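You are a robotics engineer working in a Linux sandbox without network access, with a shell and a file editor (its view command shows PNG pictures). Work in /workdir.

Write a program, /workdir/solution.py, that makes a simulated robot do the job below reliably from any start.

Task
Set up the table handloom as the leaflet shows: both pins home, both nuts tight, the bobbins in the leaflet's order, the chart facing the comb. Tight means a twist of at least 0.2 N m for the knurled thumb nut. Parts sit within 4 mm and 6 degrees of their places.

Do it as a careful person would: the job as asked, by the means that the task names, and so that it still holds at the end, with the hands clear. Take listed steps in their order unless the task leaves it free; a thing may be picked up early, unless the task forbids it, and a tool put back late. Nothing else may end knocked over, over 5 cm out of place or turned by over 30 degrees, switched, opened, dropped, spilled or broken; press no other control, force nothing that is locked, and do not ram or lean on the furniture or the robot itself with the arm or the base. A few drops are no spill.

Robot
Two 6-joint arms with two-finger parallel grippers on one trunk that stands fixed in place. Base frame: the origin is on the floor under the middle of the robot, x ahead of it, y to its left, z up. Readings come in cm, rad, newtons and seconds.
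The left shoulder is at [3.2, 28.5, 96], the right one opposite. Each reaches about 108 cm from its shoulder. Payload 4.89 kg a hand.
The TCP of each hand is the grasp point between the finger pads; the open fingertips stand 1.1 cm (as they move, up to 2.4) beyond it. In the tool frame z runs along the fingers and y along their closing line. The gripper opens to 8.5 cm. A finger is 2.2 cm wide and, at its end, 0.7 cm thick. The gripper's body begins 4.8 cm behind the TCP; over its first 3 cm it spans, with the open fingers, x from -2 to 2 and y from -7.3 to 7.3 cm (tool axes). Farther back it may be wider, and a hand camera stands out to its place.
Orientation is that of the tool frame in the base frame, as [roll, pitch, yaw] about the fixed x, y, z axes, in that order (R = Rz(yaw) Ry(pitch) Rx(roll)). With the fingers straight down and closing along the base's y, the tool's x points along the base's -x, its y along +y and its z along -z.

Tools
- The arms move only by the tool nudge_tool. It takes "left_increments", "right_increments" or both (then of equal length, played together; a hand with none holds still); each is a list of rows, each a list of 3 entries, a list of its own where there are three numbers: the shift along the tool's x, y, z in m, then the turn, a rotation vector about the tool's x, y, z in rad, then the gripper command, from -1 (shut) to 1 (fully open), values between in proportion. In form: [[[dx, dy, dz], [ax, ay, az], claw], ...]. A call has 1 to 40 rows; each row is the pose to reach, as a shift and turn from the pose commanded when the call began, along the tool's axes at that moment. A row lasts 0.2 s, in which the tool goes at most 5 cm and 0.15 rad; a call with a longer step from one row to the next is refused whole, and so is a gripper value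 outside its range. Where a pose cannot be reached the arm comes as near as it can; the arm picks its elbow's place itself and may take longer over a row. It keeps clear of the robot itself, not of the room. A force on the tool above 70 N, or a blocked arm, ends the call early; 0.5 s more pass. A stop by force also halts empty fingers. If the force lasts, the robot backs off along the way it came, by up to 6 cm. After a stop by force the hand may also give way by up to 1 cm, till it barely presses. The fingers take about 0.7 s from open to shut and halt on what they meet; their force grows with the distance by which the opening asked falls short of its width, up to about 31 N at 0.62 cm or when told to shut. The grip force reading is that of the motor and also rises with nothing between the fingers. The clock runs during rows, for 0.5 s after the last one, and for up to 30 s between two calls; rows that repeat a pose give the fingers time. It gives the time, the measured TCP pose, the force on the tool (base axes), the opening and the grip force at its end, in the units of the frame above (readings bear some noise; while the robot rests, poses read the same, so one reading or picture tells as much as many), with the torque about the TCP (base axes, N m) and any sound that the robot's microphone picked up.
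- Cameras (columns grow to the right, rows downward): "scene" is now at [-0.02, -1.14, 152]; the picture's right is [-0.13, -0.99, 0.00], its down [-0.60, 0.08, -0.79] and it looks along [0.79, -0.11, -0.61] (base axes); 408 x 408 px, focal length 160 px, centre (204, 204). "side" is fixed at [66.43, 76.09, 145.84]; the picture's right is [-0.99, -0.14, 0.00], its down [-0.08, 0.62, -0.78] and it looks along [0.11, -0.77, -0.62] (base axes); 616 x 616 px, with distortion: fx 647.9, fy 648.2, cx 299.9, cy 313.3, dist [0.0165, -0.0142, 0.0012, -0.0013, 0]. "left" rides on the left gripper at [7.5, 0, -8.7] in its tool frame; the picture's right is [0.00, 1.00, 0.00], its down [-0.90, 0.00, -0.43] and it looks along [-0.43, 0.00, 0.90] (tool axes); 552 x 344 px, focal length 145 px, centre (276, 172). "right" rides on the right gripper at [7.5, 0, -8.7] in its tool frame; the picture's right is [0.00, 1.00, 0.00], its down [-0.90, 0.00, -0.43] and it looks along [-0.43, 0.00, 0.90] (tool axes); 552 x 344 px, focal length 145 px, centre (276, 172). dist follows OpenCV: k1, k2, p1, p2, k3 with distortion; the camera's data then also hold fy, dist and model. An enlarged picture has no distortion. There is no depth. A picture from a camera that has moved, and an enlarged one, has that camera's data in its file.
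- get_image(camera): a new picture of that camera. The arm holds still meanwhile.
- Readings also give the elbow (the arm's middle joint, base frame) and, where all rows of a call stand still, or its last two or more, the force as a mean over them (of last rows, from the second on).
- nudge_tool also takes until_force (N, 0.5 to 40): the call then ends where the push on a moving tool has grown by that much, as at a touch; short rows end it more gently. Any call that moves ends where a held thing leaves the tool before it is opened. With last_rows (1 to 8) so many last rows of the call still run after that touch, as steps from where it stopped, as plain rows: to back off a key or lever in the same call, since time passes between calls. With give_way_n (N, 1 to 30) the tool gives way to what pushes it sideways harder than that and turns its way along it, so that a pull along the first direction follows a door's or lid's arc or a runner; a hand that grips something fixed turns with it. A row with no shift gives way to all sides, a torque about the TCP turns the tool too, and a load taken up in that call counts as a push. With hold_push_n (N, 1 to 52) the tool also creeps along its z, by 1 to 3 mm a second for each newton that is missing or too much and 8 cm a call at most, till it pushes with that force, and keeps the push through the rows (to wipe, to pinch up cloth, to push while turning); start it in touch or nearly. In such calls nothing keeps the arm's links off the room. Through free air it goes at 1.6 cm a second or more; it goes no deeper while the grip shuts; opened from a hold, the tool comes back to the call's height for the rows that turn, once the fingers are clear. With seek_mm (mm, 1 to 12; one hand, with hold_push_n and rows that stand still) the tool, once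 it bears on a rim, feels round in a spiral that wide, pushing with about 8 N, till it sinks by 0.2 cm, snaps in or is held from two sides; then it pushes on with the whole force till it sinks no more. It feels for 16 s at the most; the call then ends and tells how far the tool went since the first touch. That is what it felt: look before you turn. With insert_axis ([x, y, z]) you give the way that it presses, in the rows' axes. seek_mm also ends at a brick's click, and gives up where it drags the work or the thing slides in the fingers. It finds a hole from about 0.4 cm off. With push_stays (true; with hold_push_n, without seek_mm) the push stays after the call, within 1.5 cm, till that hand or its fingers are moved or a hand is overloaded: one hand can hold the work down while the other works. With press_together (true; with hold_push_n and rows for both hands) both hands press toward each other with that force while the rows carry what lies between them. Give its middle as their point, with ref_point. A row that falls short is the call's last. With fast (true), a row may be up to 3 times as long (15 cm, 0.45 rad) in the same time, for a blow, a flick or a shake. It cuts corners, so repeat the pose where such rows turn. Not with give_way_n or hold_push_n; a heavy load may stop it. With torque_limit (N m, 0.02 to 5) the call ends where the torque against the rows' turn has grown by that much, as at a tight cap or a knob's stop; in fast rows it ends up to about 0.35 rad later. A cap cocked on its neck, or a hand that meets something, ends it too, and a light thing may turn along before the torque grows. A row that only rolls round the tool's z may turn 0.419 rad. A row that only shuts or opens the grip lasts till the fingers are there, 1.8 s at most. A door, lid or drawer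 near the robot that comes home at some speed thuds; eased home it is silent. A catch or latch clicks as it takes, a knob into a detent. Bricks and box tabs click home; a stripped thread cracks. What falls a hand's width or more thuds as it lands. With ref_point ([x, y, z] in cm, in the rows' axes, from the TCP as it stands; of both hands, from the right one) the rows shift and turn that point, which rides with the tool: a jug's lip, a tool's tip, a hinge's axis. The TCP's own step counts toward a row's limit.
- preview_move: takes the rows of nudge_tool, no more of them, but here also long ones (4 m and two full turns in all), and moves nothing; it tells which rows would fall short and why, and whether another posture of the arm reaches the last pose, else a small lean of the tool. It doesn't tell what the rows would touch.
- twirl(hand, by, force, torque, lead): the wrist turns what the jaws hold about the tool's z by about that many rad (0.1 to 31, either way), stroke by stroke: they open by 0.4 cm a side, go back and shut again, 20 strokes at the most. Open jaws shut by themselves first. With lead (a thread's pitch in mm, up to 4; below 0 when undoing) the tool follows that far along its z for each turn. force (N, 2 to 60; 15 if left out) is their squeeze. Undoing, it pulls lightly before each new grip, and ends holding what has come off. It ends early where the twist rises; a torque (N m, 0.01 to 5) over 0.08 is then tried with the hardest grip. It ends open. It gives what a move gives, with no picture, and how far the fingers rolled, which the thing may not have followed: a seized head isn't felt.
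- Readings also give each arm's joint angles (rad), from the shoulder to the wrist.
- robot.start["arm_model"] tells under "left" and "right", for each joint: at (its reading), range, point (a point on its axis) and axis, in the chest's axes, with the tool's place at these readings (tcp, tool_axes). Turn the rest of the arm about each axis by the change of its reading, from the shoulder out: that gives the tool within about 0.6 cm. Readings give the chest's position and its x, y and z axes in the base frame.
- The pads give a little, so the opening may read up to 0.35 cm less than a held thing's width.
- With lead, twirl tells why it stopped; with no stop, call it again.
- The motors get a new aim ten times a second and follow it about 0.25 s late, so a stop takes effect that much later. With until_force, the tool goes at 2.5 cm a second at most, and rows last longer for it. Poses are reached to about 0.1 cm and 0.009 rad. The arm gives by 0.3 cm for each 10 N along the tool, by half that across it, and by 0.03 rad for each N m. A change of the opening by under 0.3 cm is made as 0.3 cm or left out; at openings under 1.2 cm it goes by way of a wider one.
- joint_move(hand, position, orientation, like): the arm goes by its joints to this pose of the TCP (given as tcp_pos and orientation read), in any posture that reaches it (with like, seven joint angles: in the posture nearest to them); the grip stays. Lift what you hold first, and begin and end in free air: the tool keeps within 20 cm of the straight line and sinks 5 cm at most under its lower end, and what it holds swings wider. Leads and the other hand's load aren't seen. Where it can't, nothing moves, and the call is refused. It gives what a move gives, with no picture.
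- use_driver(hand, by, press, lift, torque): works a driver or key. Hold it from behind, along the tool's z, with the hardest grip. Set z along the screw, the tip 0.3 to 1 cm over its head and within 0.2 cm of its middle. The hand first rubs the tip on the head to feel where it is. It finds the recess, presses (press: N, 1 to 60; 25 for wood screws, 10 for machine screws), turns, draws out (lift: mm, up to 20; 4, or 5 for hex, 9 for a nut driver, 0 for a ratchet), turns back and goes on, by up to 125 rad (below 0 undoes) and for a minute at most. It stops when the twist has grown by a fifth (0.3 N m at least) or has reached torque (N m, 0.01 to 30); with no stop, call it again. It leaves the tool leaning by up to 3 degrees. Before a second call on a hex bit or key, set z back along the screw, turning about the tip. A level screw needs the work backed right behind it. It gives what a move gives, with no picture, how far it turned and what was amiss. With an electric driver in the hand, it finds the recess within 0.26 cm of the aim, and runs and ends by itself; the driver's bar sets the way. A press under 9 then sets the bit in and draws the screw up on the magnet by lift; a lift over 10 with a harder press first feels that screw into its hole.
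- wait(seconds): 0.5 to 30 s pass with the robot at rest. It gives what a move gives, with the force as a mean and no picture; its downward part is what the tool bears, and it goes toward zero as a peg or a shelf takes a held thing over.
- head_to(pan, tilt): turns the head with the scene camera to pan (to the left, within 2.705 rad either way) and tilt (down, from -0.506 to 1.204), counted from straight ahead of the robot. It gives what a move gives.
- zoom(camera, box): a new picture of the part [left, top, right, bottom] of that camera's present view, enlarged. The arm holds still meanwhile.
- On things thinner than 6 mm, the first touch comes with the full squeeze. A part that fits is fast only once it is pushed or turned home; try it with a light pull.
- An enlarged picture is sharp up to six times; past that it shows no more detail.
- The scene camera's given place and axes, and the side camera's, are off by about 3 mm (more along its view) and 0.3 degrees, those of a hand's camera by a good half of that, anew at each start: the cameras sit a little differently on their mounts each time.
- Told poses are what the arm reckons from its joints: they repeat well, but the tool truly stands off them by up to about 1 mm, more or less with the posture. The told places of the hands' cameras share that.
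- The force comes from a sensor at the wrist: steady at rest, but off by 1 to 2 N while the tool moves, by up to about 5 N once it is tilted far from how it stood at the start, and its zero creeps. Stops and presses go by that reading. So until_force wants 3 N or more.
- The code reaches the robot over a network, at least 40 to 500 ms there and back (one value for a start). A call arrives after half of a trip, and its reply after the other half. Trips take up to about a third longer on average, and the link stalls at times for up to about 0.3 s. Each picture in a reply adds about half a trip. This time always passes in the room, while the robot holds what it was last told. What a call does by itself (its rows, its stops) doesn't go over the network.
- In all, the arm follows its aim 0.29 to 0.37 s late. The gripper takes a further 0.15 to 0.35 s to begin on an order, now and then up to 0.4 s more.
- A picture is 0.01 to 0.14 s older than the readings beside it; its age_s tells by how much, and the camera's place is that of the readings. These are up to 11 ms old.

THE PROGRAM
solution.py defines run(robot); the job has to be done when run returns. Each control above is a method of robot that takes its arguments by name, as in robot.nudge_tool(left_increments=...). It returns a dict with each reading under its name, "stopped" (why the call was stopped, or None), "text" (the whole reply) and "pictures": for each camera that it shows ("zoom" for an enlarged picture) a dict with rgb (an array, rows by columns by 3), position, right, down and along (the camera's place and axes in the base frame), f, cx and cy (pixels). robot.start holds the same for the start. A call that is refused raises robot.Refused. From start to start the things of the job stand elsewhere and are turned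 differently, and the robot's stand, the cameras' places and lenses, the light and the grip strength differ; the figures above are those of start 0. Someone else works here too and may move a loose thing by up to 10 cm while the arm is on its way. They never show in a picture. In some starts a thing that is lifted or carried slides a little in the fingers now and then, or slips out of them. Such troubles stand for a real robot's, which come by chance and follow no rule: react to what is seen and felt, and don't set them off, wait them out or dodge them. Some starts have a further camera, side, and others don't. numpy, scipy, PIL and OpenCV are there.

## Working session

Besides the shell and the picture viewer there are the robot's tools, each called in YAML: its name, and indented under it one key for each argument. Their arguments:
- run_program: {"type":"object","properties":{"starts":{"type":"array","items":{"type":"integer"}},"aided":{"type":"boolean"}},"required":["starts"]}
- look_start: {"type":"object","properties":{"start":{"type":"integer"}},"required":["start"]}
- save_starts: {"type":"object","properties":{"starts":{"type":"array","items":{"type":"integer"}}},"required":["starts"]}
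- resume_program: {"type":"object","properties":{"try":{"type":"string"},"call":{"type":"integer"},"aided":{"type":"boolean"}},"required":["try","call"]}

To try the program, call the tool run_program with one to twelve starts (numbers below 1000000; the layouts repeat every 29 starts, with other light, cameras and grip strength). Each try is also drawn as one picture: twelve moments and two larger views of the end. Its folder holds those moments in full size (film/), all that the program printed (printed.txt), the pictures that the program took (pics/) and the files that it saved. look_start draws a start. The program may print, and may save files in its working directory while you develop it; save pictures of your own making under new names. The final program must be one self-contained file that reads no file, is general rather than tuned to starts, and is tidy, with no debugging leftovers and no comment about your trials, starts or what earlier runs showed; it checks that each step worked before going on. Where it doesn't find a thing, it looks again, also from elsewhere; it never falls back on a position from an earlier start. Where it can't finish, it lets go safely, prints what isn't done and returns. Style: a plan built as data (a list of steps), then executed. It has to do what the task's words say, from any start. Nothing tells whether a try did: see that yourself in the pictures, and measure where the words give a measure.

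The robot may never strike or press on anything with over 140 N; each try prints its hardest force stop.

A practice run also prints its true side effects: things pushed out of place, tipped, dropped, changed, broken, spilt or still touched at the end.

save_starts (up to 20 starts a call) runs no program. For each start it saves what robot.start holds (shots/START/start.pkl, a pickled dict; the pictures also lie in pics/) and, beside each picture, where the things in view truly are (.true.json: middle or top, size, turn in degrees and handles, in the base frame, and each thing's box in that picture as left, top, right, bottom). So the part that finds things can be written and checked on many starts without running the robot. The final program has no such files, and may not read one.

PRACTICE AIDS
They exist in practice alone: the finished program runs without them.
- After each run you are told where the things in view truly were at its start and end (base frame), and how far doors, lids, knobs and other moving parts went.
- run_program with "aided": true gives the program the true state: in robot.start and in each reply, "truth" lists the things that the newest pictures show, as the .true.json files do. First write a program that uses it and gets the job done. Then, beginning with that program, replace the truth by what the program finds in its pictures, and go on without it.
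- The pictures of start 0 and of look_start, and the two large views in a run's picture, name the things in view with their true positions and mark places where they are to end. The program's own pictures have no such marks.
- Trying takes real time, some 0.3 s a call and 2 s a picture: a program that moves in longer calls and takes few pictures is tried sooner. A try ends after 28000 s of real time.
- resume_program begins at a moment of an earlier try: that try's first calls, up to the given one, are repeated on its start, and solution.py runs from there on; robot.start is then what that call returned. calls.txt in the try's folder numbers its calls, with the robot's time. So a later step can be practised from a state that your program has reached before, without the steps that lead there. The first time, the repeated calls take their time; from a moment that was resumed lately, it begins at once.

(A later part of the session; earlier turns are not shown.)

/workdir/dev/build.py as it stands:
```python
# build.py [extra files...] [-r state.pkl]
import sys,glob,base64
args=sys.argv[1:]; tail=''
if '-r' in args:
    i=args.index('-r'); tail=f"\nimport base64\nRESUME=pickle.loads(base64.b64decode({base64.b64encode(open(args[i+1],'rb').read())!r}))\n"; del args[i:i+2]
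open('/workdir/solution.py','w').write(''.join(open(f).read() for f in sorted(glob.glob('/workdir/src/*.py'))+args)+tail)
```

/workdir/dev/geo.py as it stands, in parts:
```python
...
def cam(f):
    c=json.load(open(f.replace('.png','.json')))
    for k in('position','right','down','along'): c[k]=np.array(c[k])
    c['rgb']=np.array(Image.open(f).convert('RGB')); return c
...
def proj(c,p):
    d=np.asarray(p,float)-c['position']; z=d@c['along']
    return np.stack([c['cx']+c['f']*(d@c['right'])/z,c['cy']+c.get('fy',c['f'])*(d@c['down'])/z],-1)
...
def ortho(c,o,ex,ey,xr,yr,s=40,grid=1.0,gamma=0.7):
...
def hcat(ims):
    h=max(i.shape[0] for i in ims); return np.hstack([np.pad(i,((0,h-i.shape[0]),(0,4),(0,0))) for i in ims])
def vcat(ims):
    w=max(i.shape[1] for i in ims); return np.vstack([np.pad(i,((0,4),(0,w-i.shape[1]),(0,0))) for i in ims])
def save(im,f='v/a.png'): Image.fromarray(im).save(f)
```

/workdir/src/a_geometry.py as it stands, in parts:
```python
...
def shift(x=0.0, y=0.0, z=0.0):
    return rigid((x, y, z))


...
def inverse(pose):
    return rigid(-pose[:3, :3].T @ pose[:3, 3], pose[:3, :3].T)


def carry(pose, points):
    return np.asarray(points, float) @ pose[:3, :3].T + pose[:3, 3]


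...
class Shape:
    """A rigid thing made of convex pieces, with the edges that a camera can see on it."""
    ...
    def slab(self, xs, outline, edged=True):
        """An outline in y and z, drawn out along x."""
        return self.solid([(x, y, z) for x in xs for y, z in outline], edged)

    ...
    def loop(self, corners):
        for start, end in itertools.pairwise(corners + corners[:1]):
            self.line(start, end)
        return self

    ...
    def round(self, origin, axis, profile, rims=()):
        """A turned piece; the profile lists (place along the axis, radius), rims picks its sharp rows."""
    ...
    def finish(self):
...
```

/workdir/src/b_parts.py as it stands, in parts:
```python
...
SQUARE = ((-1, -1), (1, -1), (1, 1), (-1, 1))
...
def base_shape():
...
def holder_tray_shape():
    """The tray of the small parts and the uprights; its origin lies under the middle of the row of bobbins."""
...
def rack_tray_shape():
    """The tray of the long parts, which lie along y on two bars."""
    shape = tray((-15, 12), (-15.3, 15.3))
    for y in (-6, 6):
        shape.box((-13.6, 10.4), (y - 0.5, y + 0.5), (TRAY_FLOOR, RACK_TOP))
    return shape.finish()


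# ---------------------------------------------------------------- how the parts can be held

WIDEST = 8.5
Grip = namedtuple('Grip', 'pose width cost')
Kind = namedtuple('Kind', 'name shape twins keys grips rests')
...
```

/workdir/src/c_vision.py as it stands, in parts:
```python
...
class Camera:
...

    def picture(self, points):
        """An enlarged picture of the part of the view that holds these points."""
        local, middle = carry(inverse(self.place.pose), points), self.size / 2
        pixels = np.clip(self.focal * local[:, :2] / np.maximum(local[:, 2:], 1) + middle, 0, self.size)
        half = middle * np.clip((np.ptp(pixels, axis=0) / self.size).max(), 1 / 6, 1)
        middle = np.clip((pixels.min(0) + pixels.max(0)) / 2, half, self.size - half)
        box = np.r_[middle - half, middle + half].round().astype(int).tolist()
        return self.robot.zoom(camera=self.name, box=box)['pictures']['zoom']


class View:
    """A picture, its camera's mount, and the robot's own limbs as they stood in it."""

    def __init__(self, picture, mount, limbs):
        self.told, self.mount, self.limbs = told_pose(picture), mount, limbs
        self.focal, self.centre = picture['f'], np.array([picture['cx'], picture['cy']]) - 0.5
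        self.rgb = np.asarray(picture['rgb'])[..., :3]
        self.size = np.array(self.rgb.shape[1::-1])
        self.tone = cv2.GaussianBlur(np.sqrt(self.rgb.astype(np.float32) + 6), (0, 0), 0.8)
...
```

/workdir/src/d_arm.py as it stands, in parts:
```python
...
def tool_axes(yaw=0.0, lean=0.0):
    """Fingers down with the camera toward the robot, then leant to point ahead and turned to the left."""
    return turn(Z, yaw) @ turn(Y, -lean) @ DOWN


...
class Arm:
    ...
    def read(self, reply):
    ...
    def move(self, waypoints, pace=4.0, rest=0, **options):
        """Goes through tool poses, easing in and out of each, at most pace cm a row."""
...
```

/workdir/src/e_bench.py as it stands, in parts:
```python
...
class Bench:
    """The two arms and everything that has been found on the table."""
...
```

```bash
cd /workdir; python3 - <<'E'
import re
s=open('src/c_vision.py').read()
a=s.index("    def picture(self, points):"); b=s.index("class View:")
s=s[:a]+'''    def picture(self, points, zoom=1):
        """The part of the view that holds these points, in as many tiles as it takes to enlarge it by zoom."""
        local = carry(inverse(self.place.pose), points)
        pixels = np.clip(self.focal * local[:, :2] / np.maximum(local[:, 2:], 1) + self.size / 2, 0, self.size)
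        span = np.ptp(pixels, axis=0)
        tile = self.size * np.clip((span / self.size).max(), 1 / 6, 1 / zoom)
        columns, rows = counts = np.ceil(span / tile - 0.05).astype(int).clip(1)
        corner = np.clip(pixels.min(0) + (span - counts * tile) / 2, 0, self.size - counts * tile)
        corners = [corner + tile * (column, row) for row in range(rows) for column in range(columns)]
        tiles = [self.robot.zoom(camera=self.name, box=[*at, *at + tile])['pictures']['zoom'] for at in corners]
        strips = [np.hstack([each['rgb'] for each in tiles[row * columns:][:columns]]) for row in range(rows)]
        return dict(tiles[0], rgb=np.vstack(strips))


'''+s[b:]
s=s.replace("box=[*at, *at + tile]","box=np.r_[at, at + tile].tolist()")
open('src/c_vision.py','w').write(s)
E
cat > dev/collect1.py <<'E'

def run(robot):
    t0=time.time()
    bench=Bench(robot); out={}
    for arm in bench.arms: arm.move([shift(78,27*arm.side,110)@tool_axes(0,10)])
    for arm in bench.arms:
        out[arm.name]=arm.camera.picture(np.array([(x,y*arm.side,74) for x in(58,102) for y in(-12,66)]),3); out[arm.name+' pose']=arm.pose
    out['scene']=bench.head.picture(np.array([(x,y,z) for x,z in((64,74),(125,103)) for y in(-55,50)]),4)
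    for k in('left','right','scene'): print(k,out[k]['rgb'].shape,out[k]['f'],out[k]['cx'],out[k]['cy'])
    out['truth']=robot.start.get('truth')
    out['start']={k:v for k,v in robot.start.items()}
    pickle.dump(out,open('survey.pkl','wb')); print(time.time()-t0,time.strftime('%X'))
E
python3 dev/build.py dev/debug.py dev/collect1.py
```

```text
(no output)
```

run_program:
  starts: [116,117,118,119]
  aided: true

```text
start 116: the program ran to its end; ended at 9 s after 16 calls; force stops 0; side effects: none; picture: runs/015_start116/film.png
truly, at the start (base frame, cm): loom base middle [80.5, -7.0, 76.6], turned -90.0 degrees; locking pin middle [68.1, 30.1, 75.4], turned -5.0 degrees; loom upright middle [89.7, 17.4, 85.7], turned -95.0 degrees; locking pin middle [67.0, 16.7, 75.4], turned -5.0 degrees; loom upright middle [90.7, 30.3, 85.7], turned -95.0 degrees; warp beam middle [80.1, -33.9, 76.7], turned 5.0 degrees; warp beam middle [80.5, -38.9, 76.7], turned 5.0 degrees; head rail middle [85.1, -28.6, 77.4], turned 1.0 degrees; heddle rod middle [88.6, -49.1, 75.9], turned -159.0 degrees; red wool bobbin middle [73.7, 21.0, 76.4], turned -95.0 degrees; blue wool bobbin middle [73.3, 16.6, 76.4], turned -95.0 degrees; yellow wool bobbin middle [74.4, 29.7, 76.4], turned -95.0 degrees; cream wool bobbin middle [74.7, 34.1, 76.4], turned -95.0 degrees; green wool bobbin middle [73.0, 12.2, 76.4], turned -95.0 degrees; black wool bobbin middle [74.0, 25.4, 76.4], turned -95.0 degrees; carpet chart middle [82.0, 28.5, 79.6], turned -95.0 degrees
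truly, at the end (base frame, cm): loom base middle [80.5, -7.0, 76.6], turned -90.0 degrees; locking pin middle [68.1, 30.1, 75.4], turned -5.0 degrees; loom upright middle [89.7, 17.4, 85.7], turned -95.0 degrees; locking pin middle [67.0, 16.7, 75.4], turned -5.0 degrees; loom upright middle [90.7, 30.3, 85.7], turned -95.0 degrees; warp beam middle [80.1, -33.9, 76.7], turned 5.0 degrees; warp beam middle [80.5, -38.9, 76.7], turned 5.0 degrees; head rail middle [85.1, -28.6, 77.4], turned 1.0 degrees; heddle rod middle [88.6, -49.1, 75.9], turned -159.0 degrees; red wool bobbin middle [73.7, 21.0, 76.4], turned -95.0 degrees; blue wool bobbin middle [73.3, 16.6, 76.4], turned -95.0 degrees; yellow wool bobbin middle [74.4, 29.7, 76.4], turned -95.0 degrees; cream wool bobbin middle [74.7, 34.1, 76.4], turned -95.0 degrees; green wool bobbin middle [73.0, 12.2, 76.4], turned -95.0 degrees; black wool bobbin middle [74.0, 25.4, 76.4], turned -95.0 degrees; carpet chart middle [82.0, 28.5, 79.6], turned -95.0 degrees
left (688, 1656, 3) 434.2 827.8 515.9
right (688, 1656, 3) 434.2 827.8 515.9
scene (408, 816, 3) 655.1 409.6 295.6
9.817965507507324 22:50:08

start 117: the program ran to its end; ended at 7 s after 17 calls; force stops 0; side effects: none; picture: runs/015_start117/film.png
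truly, at the start (base frame, cm): loom base middle [86.2, -2.0, 76.6], turned -86.0 degrees; locking pin middle [74.1, 34.0, 75.4], turned 1.0 degrees; loom upright middle [96.9, 23.6, 85.7], turned -89.0 degrees; locking pin middle [74.4, 20.5, 75.4], turned 1.0 degrees; loom upright middle [96.5, 36.6, 85.7], turned -89.0 degrees; warp beam middle [81.7, -50.4, 75.1], turned -179.0 degrees; warp beam middle [82.9, -33.8, 76.7], turned -3.0 degrees; head rail middle [87.0, -22.8, 77.4], turned -169.0 degrees; heddle rod middle [82.5, -42.2, 76.1], turned -3.0 degrees; red wool bobbin middle [80.6, 25.5, 76.4], turned -89.0 degrees; blue wool bobbin middle [80.7, 21.1, 76.4], turned -89.0 degrees; yellow wool bobbin middle [80.4, 34.3, 76.4], turned -89.0 degrees; cream wool bobbin middle [80.3, 38.7, 76.4], turned -89.0 degrees; green wool bobbin middle [80.9, 16.7, 76.4], turned -89.0 degrees; black wool bobbin middle [80.5, 29.9, 76.4], turned -89.0 degrees; carpet chart middle [88.1, 33.9, 79.6], turned -89.0 degrees
truly, at the end (base frame, cm): loom base middle [86.2, -2.0, 76.6], turned -86.0 degrees; locking pin middle [74.1, 34.0, 75.4], turned 1.0 degrees; loom upright middle [96.9, 23.6, 85.7], turned -89.0 degrees; locking pin middle [74.4, 20.5, 75.4], turned 1.0 degrees; loom upright middle [96.5, 36.6, 85.7], turned -89.0 degrees; warp beam middle [81.7, -50.4, 75.1], turned -179.0 degrees; warp beam middle [82.9, -33.8, 76.7], turned -3.0 degrees; head rail middle [87.0, -22.8, 77.4], turned -169.0 degrees; heddle rod middle [82.5, -42.2, 76.1], turned -3.0 degrees; red wool bobbin middle [80.6, 25.5, 76.4], turned -89.0 degrees; blue wool bobbin middle [80.7, 21.1, 76.4], turned -89.0 degrees; yellow wool bobbin middle [80.4, 34.3, 76.4], turned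 -89.0 degrees; cream wool bobbin middle [80.3, 38.7, 76.4], turned -89.0 degrees; green wool bobbin middle [80.9, 16.7, 76.4], turned -89.0 degrees; black wool bobbin middle [80.5, 29.9, 76.4], turned -89.0 degrees; carpet chart middle [88.1, 33.9, 79.6], turned -89.0 degrees
left (688, 1656, 3) 434.2 827.8 515.9
right (688, 1656, 3) 434.2 827.8 515.9
scene (408, 1224, 3) 771.3 606.4 163.6
9.017477989196777 22:50:07

start 118: the program ran to its end; ended at 15 s after 20 calls; force stops 0; side effects: none; picture: runs/015_start118/film.png
truly, at the start (base frame, cm): loom base middle [85.3, -2.0, 76.6], turned -91.0 degrees; locking pin middle [68.7, 35.6, 75.4], turned -3.0 degrees; loom upright middle [90.6, 23.3, 85.7], turned -93.0 degrees; locking pin middle [68.0, 22.1, 75.4], turned -3.0 degrees; loom upright middle [91.3, 36.3, 85.7], turned -93.0 degrees; warp beam middle [80.6, -28.1, 76.7], turned 1.0 degrees; warp beam middle [80.7, -33.1, 76.7], turned 1.0 degrees; head rail middle [80.6, -22.1, 77.4], turned 1.0 degrees; heddle rod middle [85.0, -46.0, 75.6], turned 170.0 degrees; red wool bobbin middle [74.5, 26.6, 76.4], turned -93.0 degrees; blue wool bobbin middle [74.3, 22.2, 76.4], turned -93.0 degrees; yellow wool bobbin middle [75.0, 35.4, 76.4], turned -93.0 degrees; cream wool bobbin middle [75.3, 39.7, 76.4], turned -93.0 degrees; green wool bobbin middle [74.0, 17.8, 76.4], turned -93.0 degrees; black wool bobbin middle [74.8, 31.0, 76.4], turned -93.0 degrees; carpet chart middle [82.7, 34.3, 79.6], turned -93.0 degrees
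truly, at the end (base frame, cm): loom base middle [85.3, -2.0, 76.6], turned -91.0 degrees; locking pin middle [68.7, 35.6, 75.4], turned -3.0 degrees; loom upright middle [90.6, 23.3, 85.7], turned -93.0 degrees; locking pin middle [68.0, 22.1, 75.4], turned -3.0 degrees; loom upright middle [91.3, 36.3, 85.7], turned -93.0 degrees; warp beam middle [80.6, -28.1, 76.7], turned 1.0 degrees; warp beam middle [80.7, -33.1, 76.7], turned 1.0 degrees; head rail middle [80.6, -22.1, 77.4], turned 1.0 degrees; heddle rod middle [85.0, -46.0, 75.6], turned 170.0 degrees; red wool bobbin middle [74.5, 26.6, 76.4], turned -93.0 degrees; blue wool bobbin middle [74.3, 22.2, 76.4], turned -93.0 degrees; yellow wool bobbin middle [75.0, 35.4, 76.4], turned -93.0 degrees; cream wool bobbin middle [75.3, 39.7, 76.4], turned -93.0 degrees; green wool bobbin middle [74.0, 17.8, 76.4], turned -93.0 degrees; black wool bobbin middle [74.8, 31.0, 76.4], turned -93.0 degrees; carpet chart middle [82.7, 34.3, 79.6], turned -93.0 degrees
left (688, 1656, 3) 434.2 827.8 515.9
right (688, 1656, 3) 434.2 827.8 515.9
scene (816, 1224, 3) 808.4 612.4 391.2
15.946146249771118 22:50:14

start 119: the program ran to its end; ended at 12 s after 20 calls; force stops 0; side effects: none; picture: runs/015_start119/film.png
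truly, at the start (base frame, cm): loom base middle [75.0, -3.6, 76.6], turned -102.0 degrees; locking pin middle [62.1, 34.5, 75.4], turned -3.0 degrees; loom upright middle [84.0, 22.4, 85.7], turned -93.0 degrees; locking pin middle [61.4, 21.0, 75.4], turned -3.0 degrees; loom upright middle [84.7, 35.3, 85.7], turned -93.0 degrees; warp beam middle [75.4, -33.1, 76.7], turned 3.0 degrees; warp beam middle [75.7, -38.1, 76.7], turned 3.0 degrees; head rail middle [76.5, -24.3, 77.4], turned -166.0 degrees; heddle rod middle [76.2, -46.6, 76.1], turned 3.0 degrees; red wool bobbin middle [67.9, 25.5, 76.4], turned -93.0 degrees; blue wool bobbin middle [67.7, 21.1, 76.4], turned -93.0 degrees; yellow wool bobbin middle [68.4, 34.3, 76.4], turned -93.0 degrees; cream wool bobbin middle [68.6, 38.7, 76.4], turned -93.0 degrees; green wool bobbin middle [67.5, 16.7, 76.4], turned -93.0 degrees; black wool bobbin middle [68.2, 29.9, 76.4], turned -93.0 degrees; carpet chart middle [76.0, 33.3, 79.6], turned -93.0 degrees
truly, at the end (base frame, cm): loom base middle [75.0, -3.6, 76.6], turned -102.0 degrees; locking pin middle [62.1, 34.5, 75.4], turned -3.0 degrees; loom upright middle [84.0, 22.4, 85.7], turned -93.0 degrees; locking pin middle [61.4, 21.0, 75.4], turned -3.0 degrees; loom upright middle [84.7, 35.3, 85.7], turned -93.0 degrees; warp beam middle [75.4, -33.1, 76.7], turned 3.0 degrees; warp beam middle [75.7, -38.1, 76.7], turned 3.0 degrees; head rail middle [76.5, -24.3, 77.4], turned -166.0 degrees; heddle rod middle [76.2, -46.6, 76.1], turned 3.0 degrees; red wool bobbin middle [67.9, 25.5, 76.4], turned -93.0 degrees; blue wool bobbin middle [67.7, 21.1, 76.4], turned -93.0 degrees; yellow wool bobbin middle [68.4, 34.3, 76.4], turned -93.0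 degrees; cream wool bobbin middle [68.6, 38.7, 76.4], turned -93.0 degrees; green wool bobbin middle [67.5, 16.7, 76.4], turned -93.0 degrees; black wool bobbin middle [68.2, 29.9, 76.4], turned -93.0 degrees; carpet chart middle [76.0, 33.3, 79.6], turned -93.0 degrees
left (688, 1656, 3) 434.2 827.8 515.9
right (688, 1656, 3) 434.2 827.8 515.9
scene (816, 1224, 3) 828.7 641.6 647.6
13.33980417251587 22:50:11
```

```bash
cd /workdir; ls runs | tail -5; for f in runs/*start116/pics/*zoom.json; do python3 -c "
import json,sys;d=json.load(open('$f'));print({k:d[k] for k in d if k in('f','cx','cy','box','fy')})"; done
```

```text
014_start0
015_start116
015_start117
015_start118
015_start119
{'f': 434.2, 'cx': 827.8, 'cy': 515.9}
{'f': 434.2, 'cx': 276.0, 'cy': 515.9}
{'f': 434.2, 'cx': -275.8, 'cy': 515.9}
{'f': 434.3, 'cx': 828.0, 'cy': 172.0}
{'f': 434.3, 'cx': 276.0, 'cy': 172.0}
{'f': 434.3, 'cx': -276.0, 'cy': 172.0}
{'f': 434.2, 'cx': 827.8, 'cy': 515.9}
{'f': 434.2, 'cx': 276.0, 'cy': 515.9}
{'f': 434.2, 'cx': -275.8, 'cy': 515.9}
{'f': 434.3, 'cx': 828.0, 'cy': 172.0}
{'f': 434.3, 'cx': 276.0, 'cy': 172.0}
{'f': 434.3, 'cx': -276.0, 'cy': 172.0}
{'f': 655.1, 'cx': 409.6, 'cy': 295.6}
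{'f': 655.1, 'cx': 1.6, 'cy': 295.6}
```

```bash
cd /workdir; python3 - <<'E'
import sys,pickle; sys.path.insert(0,'dev')
from geo import *
d=pickle.load(open('runs/015_start119/survey.pkl','rb'))
r=lambda a,s:cv2.resize(a,None,fx=s,fy=s,interpolation=cv2.INTER_AREA)
save(vcat([r(d['left']['rgb'],.7),r(d['right']['rgb'],.7),r(d['scene']['rgb'][250:],.9)]))
E
```

```text
(no output)
```

View /workdir/v/a.png

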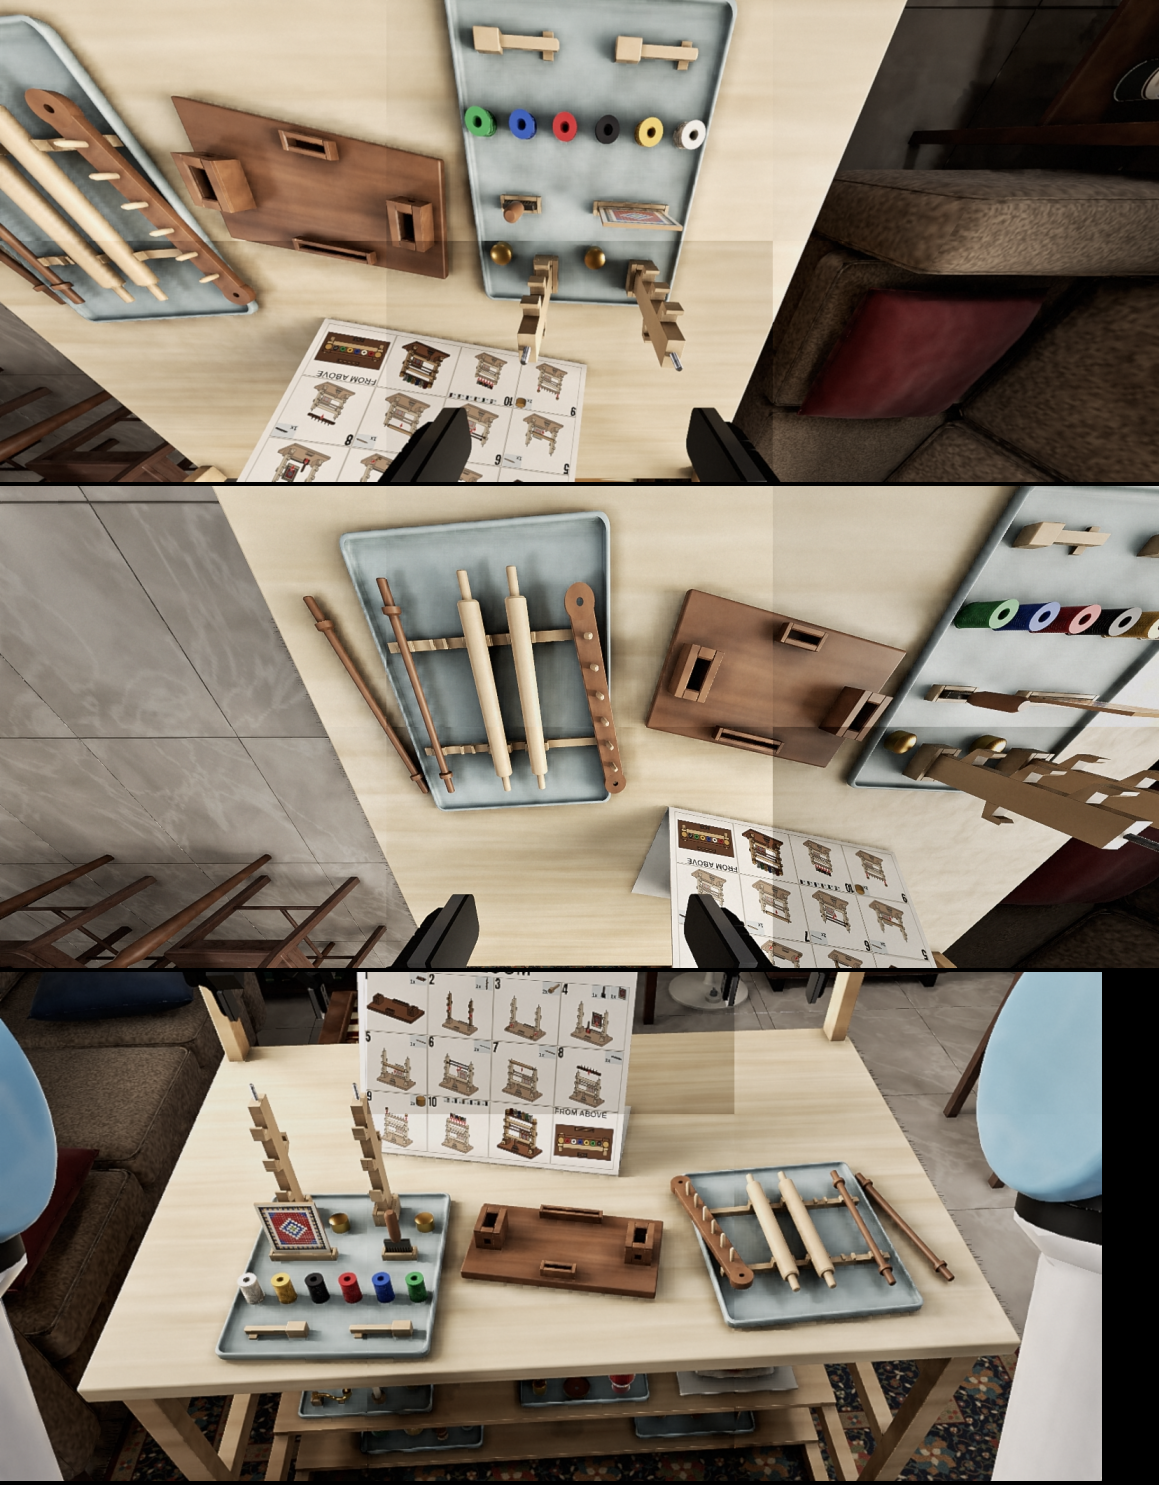

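```bash
cd /workdir; python3 - <<'E'
import sys,glob; sys.path.insert(0,'dev')
from geo import *
BR=np.array([98.1,-15.8,74.8]);TR=np.array([112.6,-18.6,101]);TL=np.array([120.9,22.7,101])
ex=(TR-TL)/np.linalg.norm(TR-TL); ey=(TR-BR)/np.linalg.norm(TR-BR)
for f in sorted(glob.glob('runs/005_start0/pics/*zoom.png')):
    c=cam(f)
    P=np.array([BR,BR-5*ex+4*ey,TR,TL,TL+BR-TR]); uv=proj(c,P); h,w=c['rgb'].shape[:2]
    ok=(uv[:,0]>0)&(uv[:,0]<w)&(uv[:,1]>0)&(uv[:,1]<h)&((P-c['position'])@c['along']>0)
    if ok[1]: print(f[-12:],ok.astype(int),c['position'].round(),round(c['f']/np.linalg.norm(P[1]-c['position']),1))
E
```

```text
016_zoom.png [0 1 0 0 0] [ 81.  -3. 104.] 25.7
034_zoom.png [0 1 0 0 1] [ 70. -24.  90.] 11.6
042_zoom.png [1 1 0 0 0] [72.  6. 90.] 9.9
055_zoom.png [1 1 0 0 0] [ 62. -37.  92.] 4.7
062_zoom.png [1 1 0 0 1] [ 78. -58.  92.] 4.6
065_zoom.png [1 1 0 0 0] [ 78. -58.  92.] 16.1
071_zoom.png [1 1 0 0 1] [62. 22. 92.] 4.0
082_zoom.png [0 1 0 0 1] [ 74.  23. 100.] 4.5
093_zoom.png [1 1 1 1 1] [66. 24. 98.] 3.5
105_zoom.png [1 1 0 0 1] [72. 46. 98.] 3.6
110_zoom.png [1 1 0 0 1] [72. 46. 98.] 5.2
116_zoom.png [1 1 0 0 1] [ 88.  54. 100.] 4.7
121_zoom.png [1 1 0 0 1] [ 88.  54. 100.] 5.1
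123_zoom.png [1 1 0 0 0] [ 88.  54. 100.] 12.4
124_zoom.png [1 1 0 0 0] [ 88.  54. 100.] 12.0
```

```bash
cd /workdir; python3 - <<'E'
import sys,glob,pickle; sys.path.insert(0,'dev')
from geo import *
d=pickle.load(open('runs/015_start116/survey.pkl','rb'))
BR=np.array([98.1,-15.8,74.8]);TR=np.array([112.6,-18.6,101]);TL=np.array([120.9,22.7,101])
ex=(TR-TL)/np.linalg.norm(TR-TL); ey=(TR-BR)/np.linalg.norm(TR-BR); print(ex,ey,ex@ey)
ims=[]
for k in('scene','right'):
    c={a:np.array(b) for a,b in d[k].items() if a in('rgb','position','right','down','along','f','cx','cy')}
    ims.append(ortho(c,BR,ex,ey,(-44,2),(-2,32),s=15,grid=2,gamma=1))
c=cam('runs/005_start0/pics/016_zoom.png')
save(vcat([hcat(ims),ortho(c,BR,ex,ey,(-13,1),(-1,9),s=50,grid=1,gamma=1)]))
E
```

```text
[-0.19702907 -0.98039765  0.        ] [ 0.48212152 -0.09309933  0.87114371] -0.0037175911715845076
```

View /workdir/v/a.png

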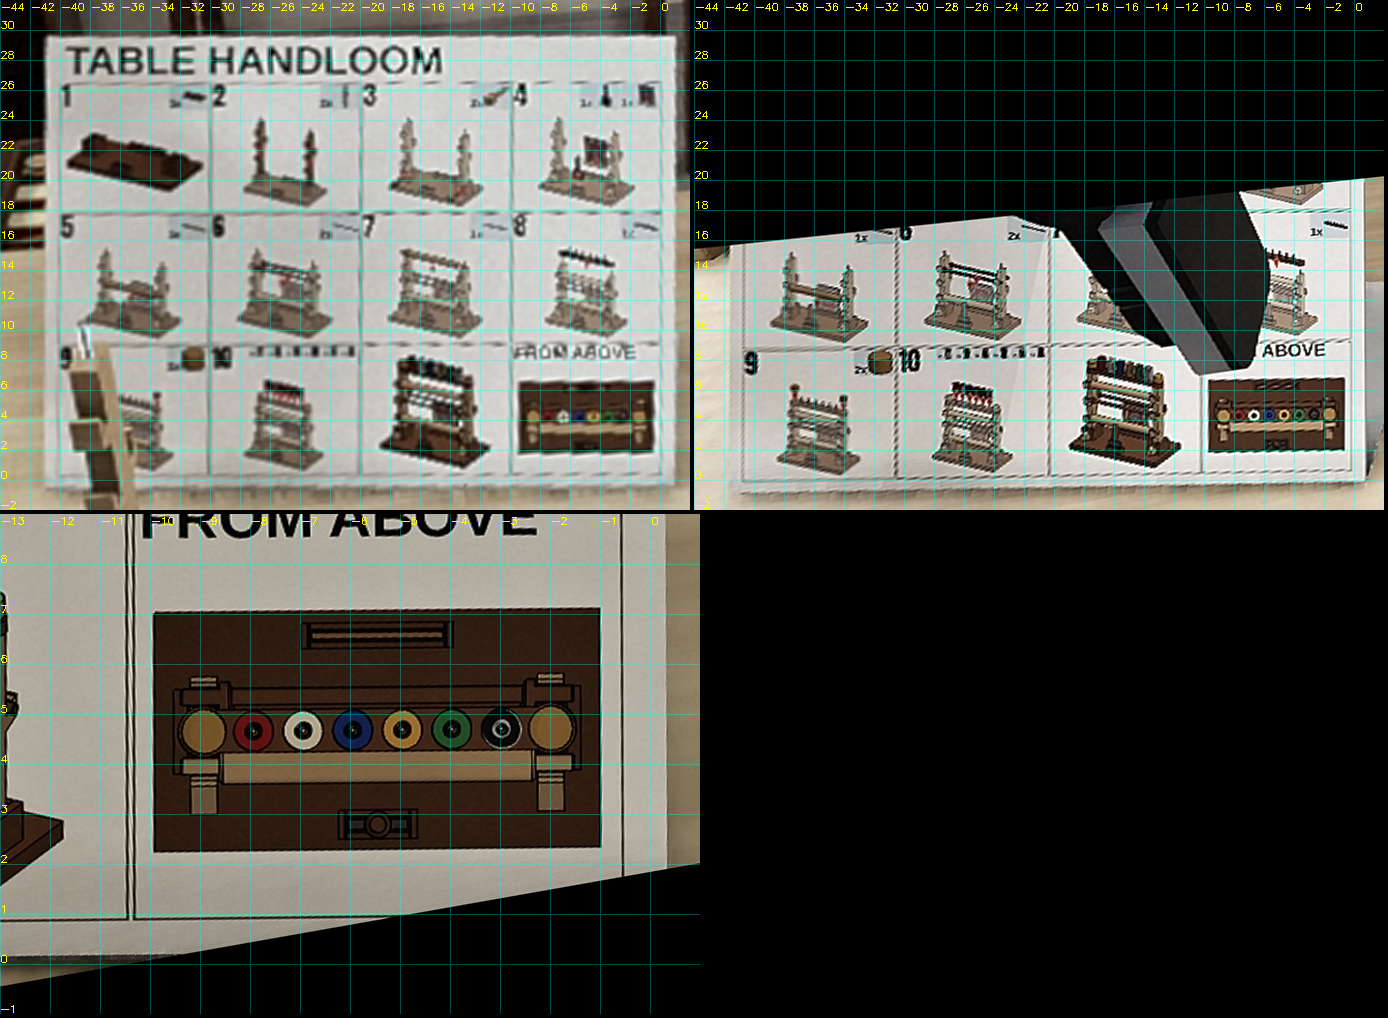

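```bash
cd /workdir; python3 - <<'E'
s=open('src/b_parts.py').read()
s=s.replace('''

# ---------------------------------------------------------------- how the parts can be held
''','''

def on_sheet(x, y):
    """A point of the leaflet's leaning sheet, from the middle of its lower edge."""
    return (x, 0.5 * y, 0.7 + 0.866 * y)


def on_plan(x, y):
    """Where a point of the loom is drawn in the leaflet's view from above."""
    return on_sheet(15.15 + x / 3, 4.5 + y / 3)


def leaflet_shape():
    shape = Shape(1.2).slab((-21, 21), [on_sheet(0, 0)[1:], on_sheet(0, 29.7)[1:], (18, 0), (0, 0)], False)
    shape.loop([on_sheet(21 * a, 14.85 * (1 + b)) for a, b in SQUARE])
    shape.spacing = 0.3
    return shape.loop([on_plan(13.43 * a, 7.2 * b) for a, b in SQUARE]).finish()


# ---------------------------------------------------------------- kinds of things: how they lie and can be held
''')
s+='''BASE, HOLDER, RACK, LEAFLET = (
    Kind(name, shape, [np.eye(4)], [shape.low, shape.high], [], [np.eye(4)])
    for name, shape in (('base', base_shape()), ('tray', holder_tray_shape()), ('rack', rack_tray_shape()),
                        ('leaflet', leaflet_shape())))
'''
open('src/b_parts.py','w').write(s)
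s=open('src/c_vision.py').read()
s=s.replace('''        strips = [np.hstack([each['rgb'] for each in tiles[row * columns:][:columns]]) for row in range(rows)]
        return dict(tiles[0], rgb=np.vstack(strips))
''','''        strips = [joined([each['rgb'] for each in tiles[row * columns:][:columns]], 1) for row in range(rows)]
        return dict(tiles[0], rgb=joined(strips, 0))
''')
open('src/c_vision.py','w').write(s)
E
sed -n '/^class Camera/,/^class View/p' src/c_vision.py | head -5
```

```text
class Camera:
    """A camera on the head or on a hand; its mount is how it truly sits against its told place."""

    def __init__(self, robot, name, spread, carrier=None):
        picture = robot.start['pictures'][name]
```

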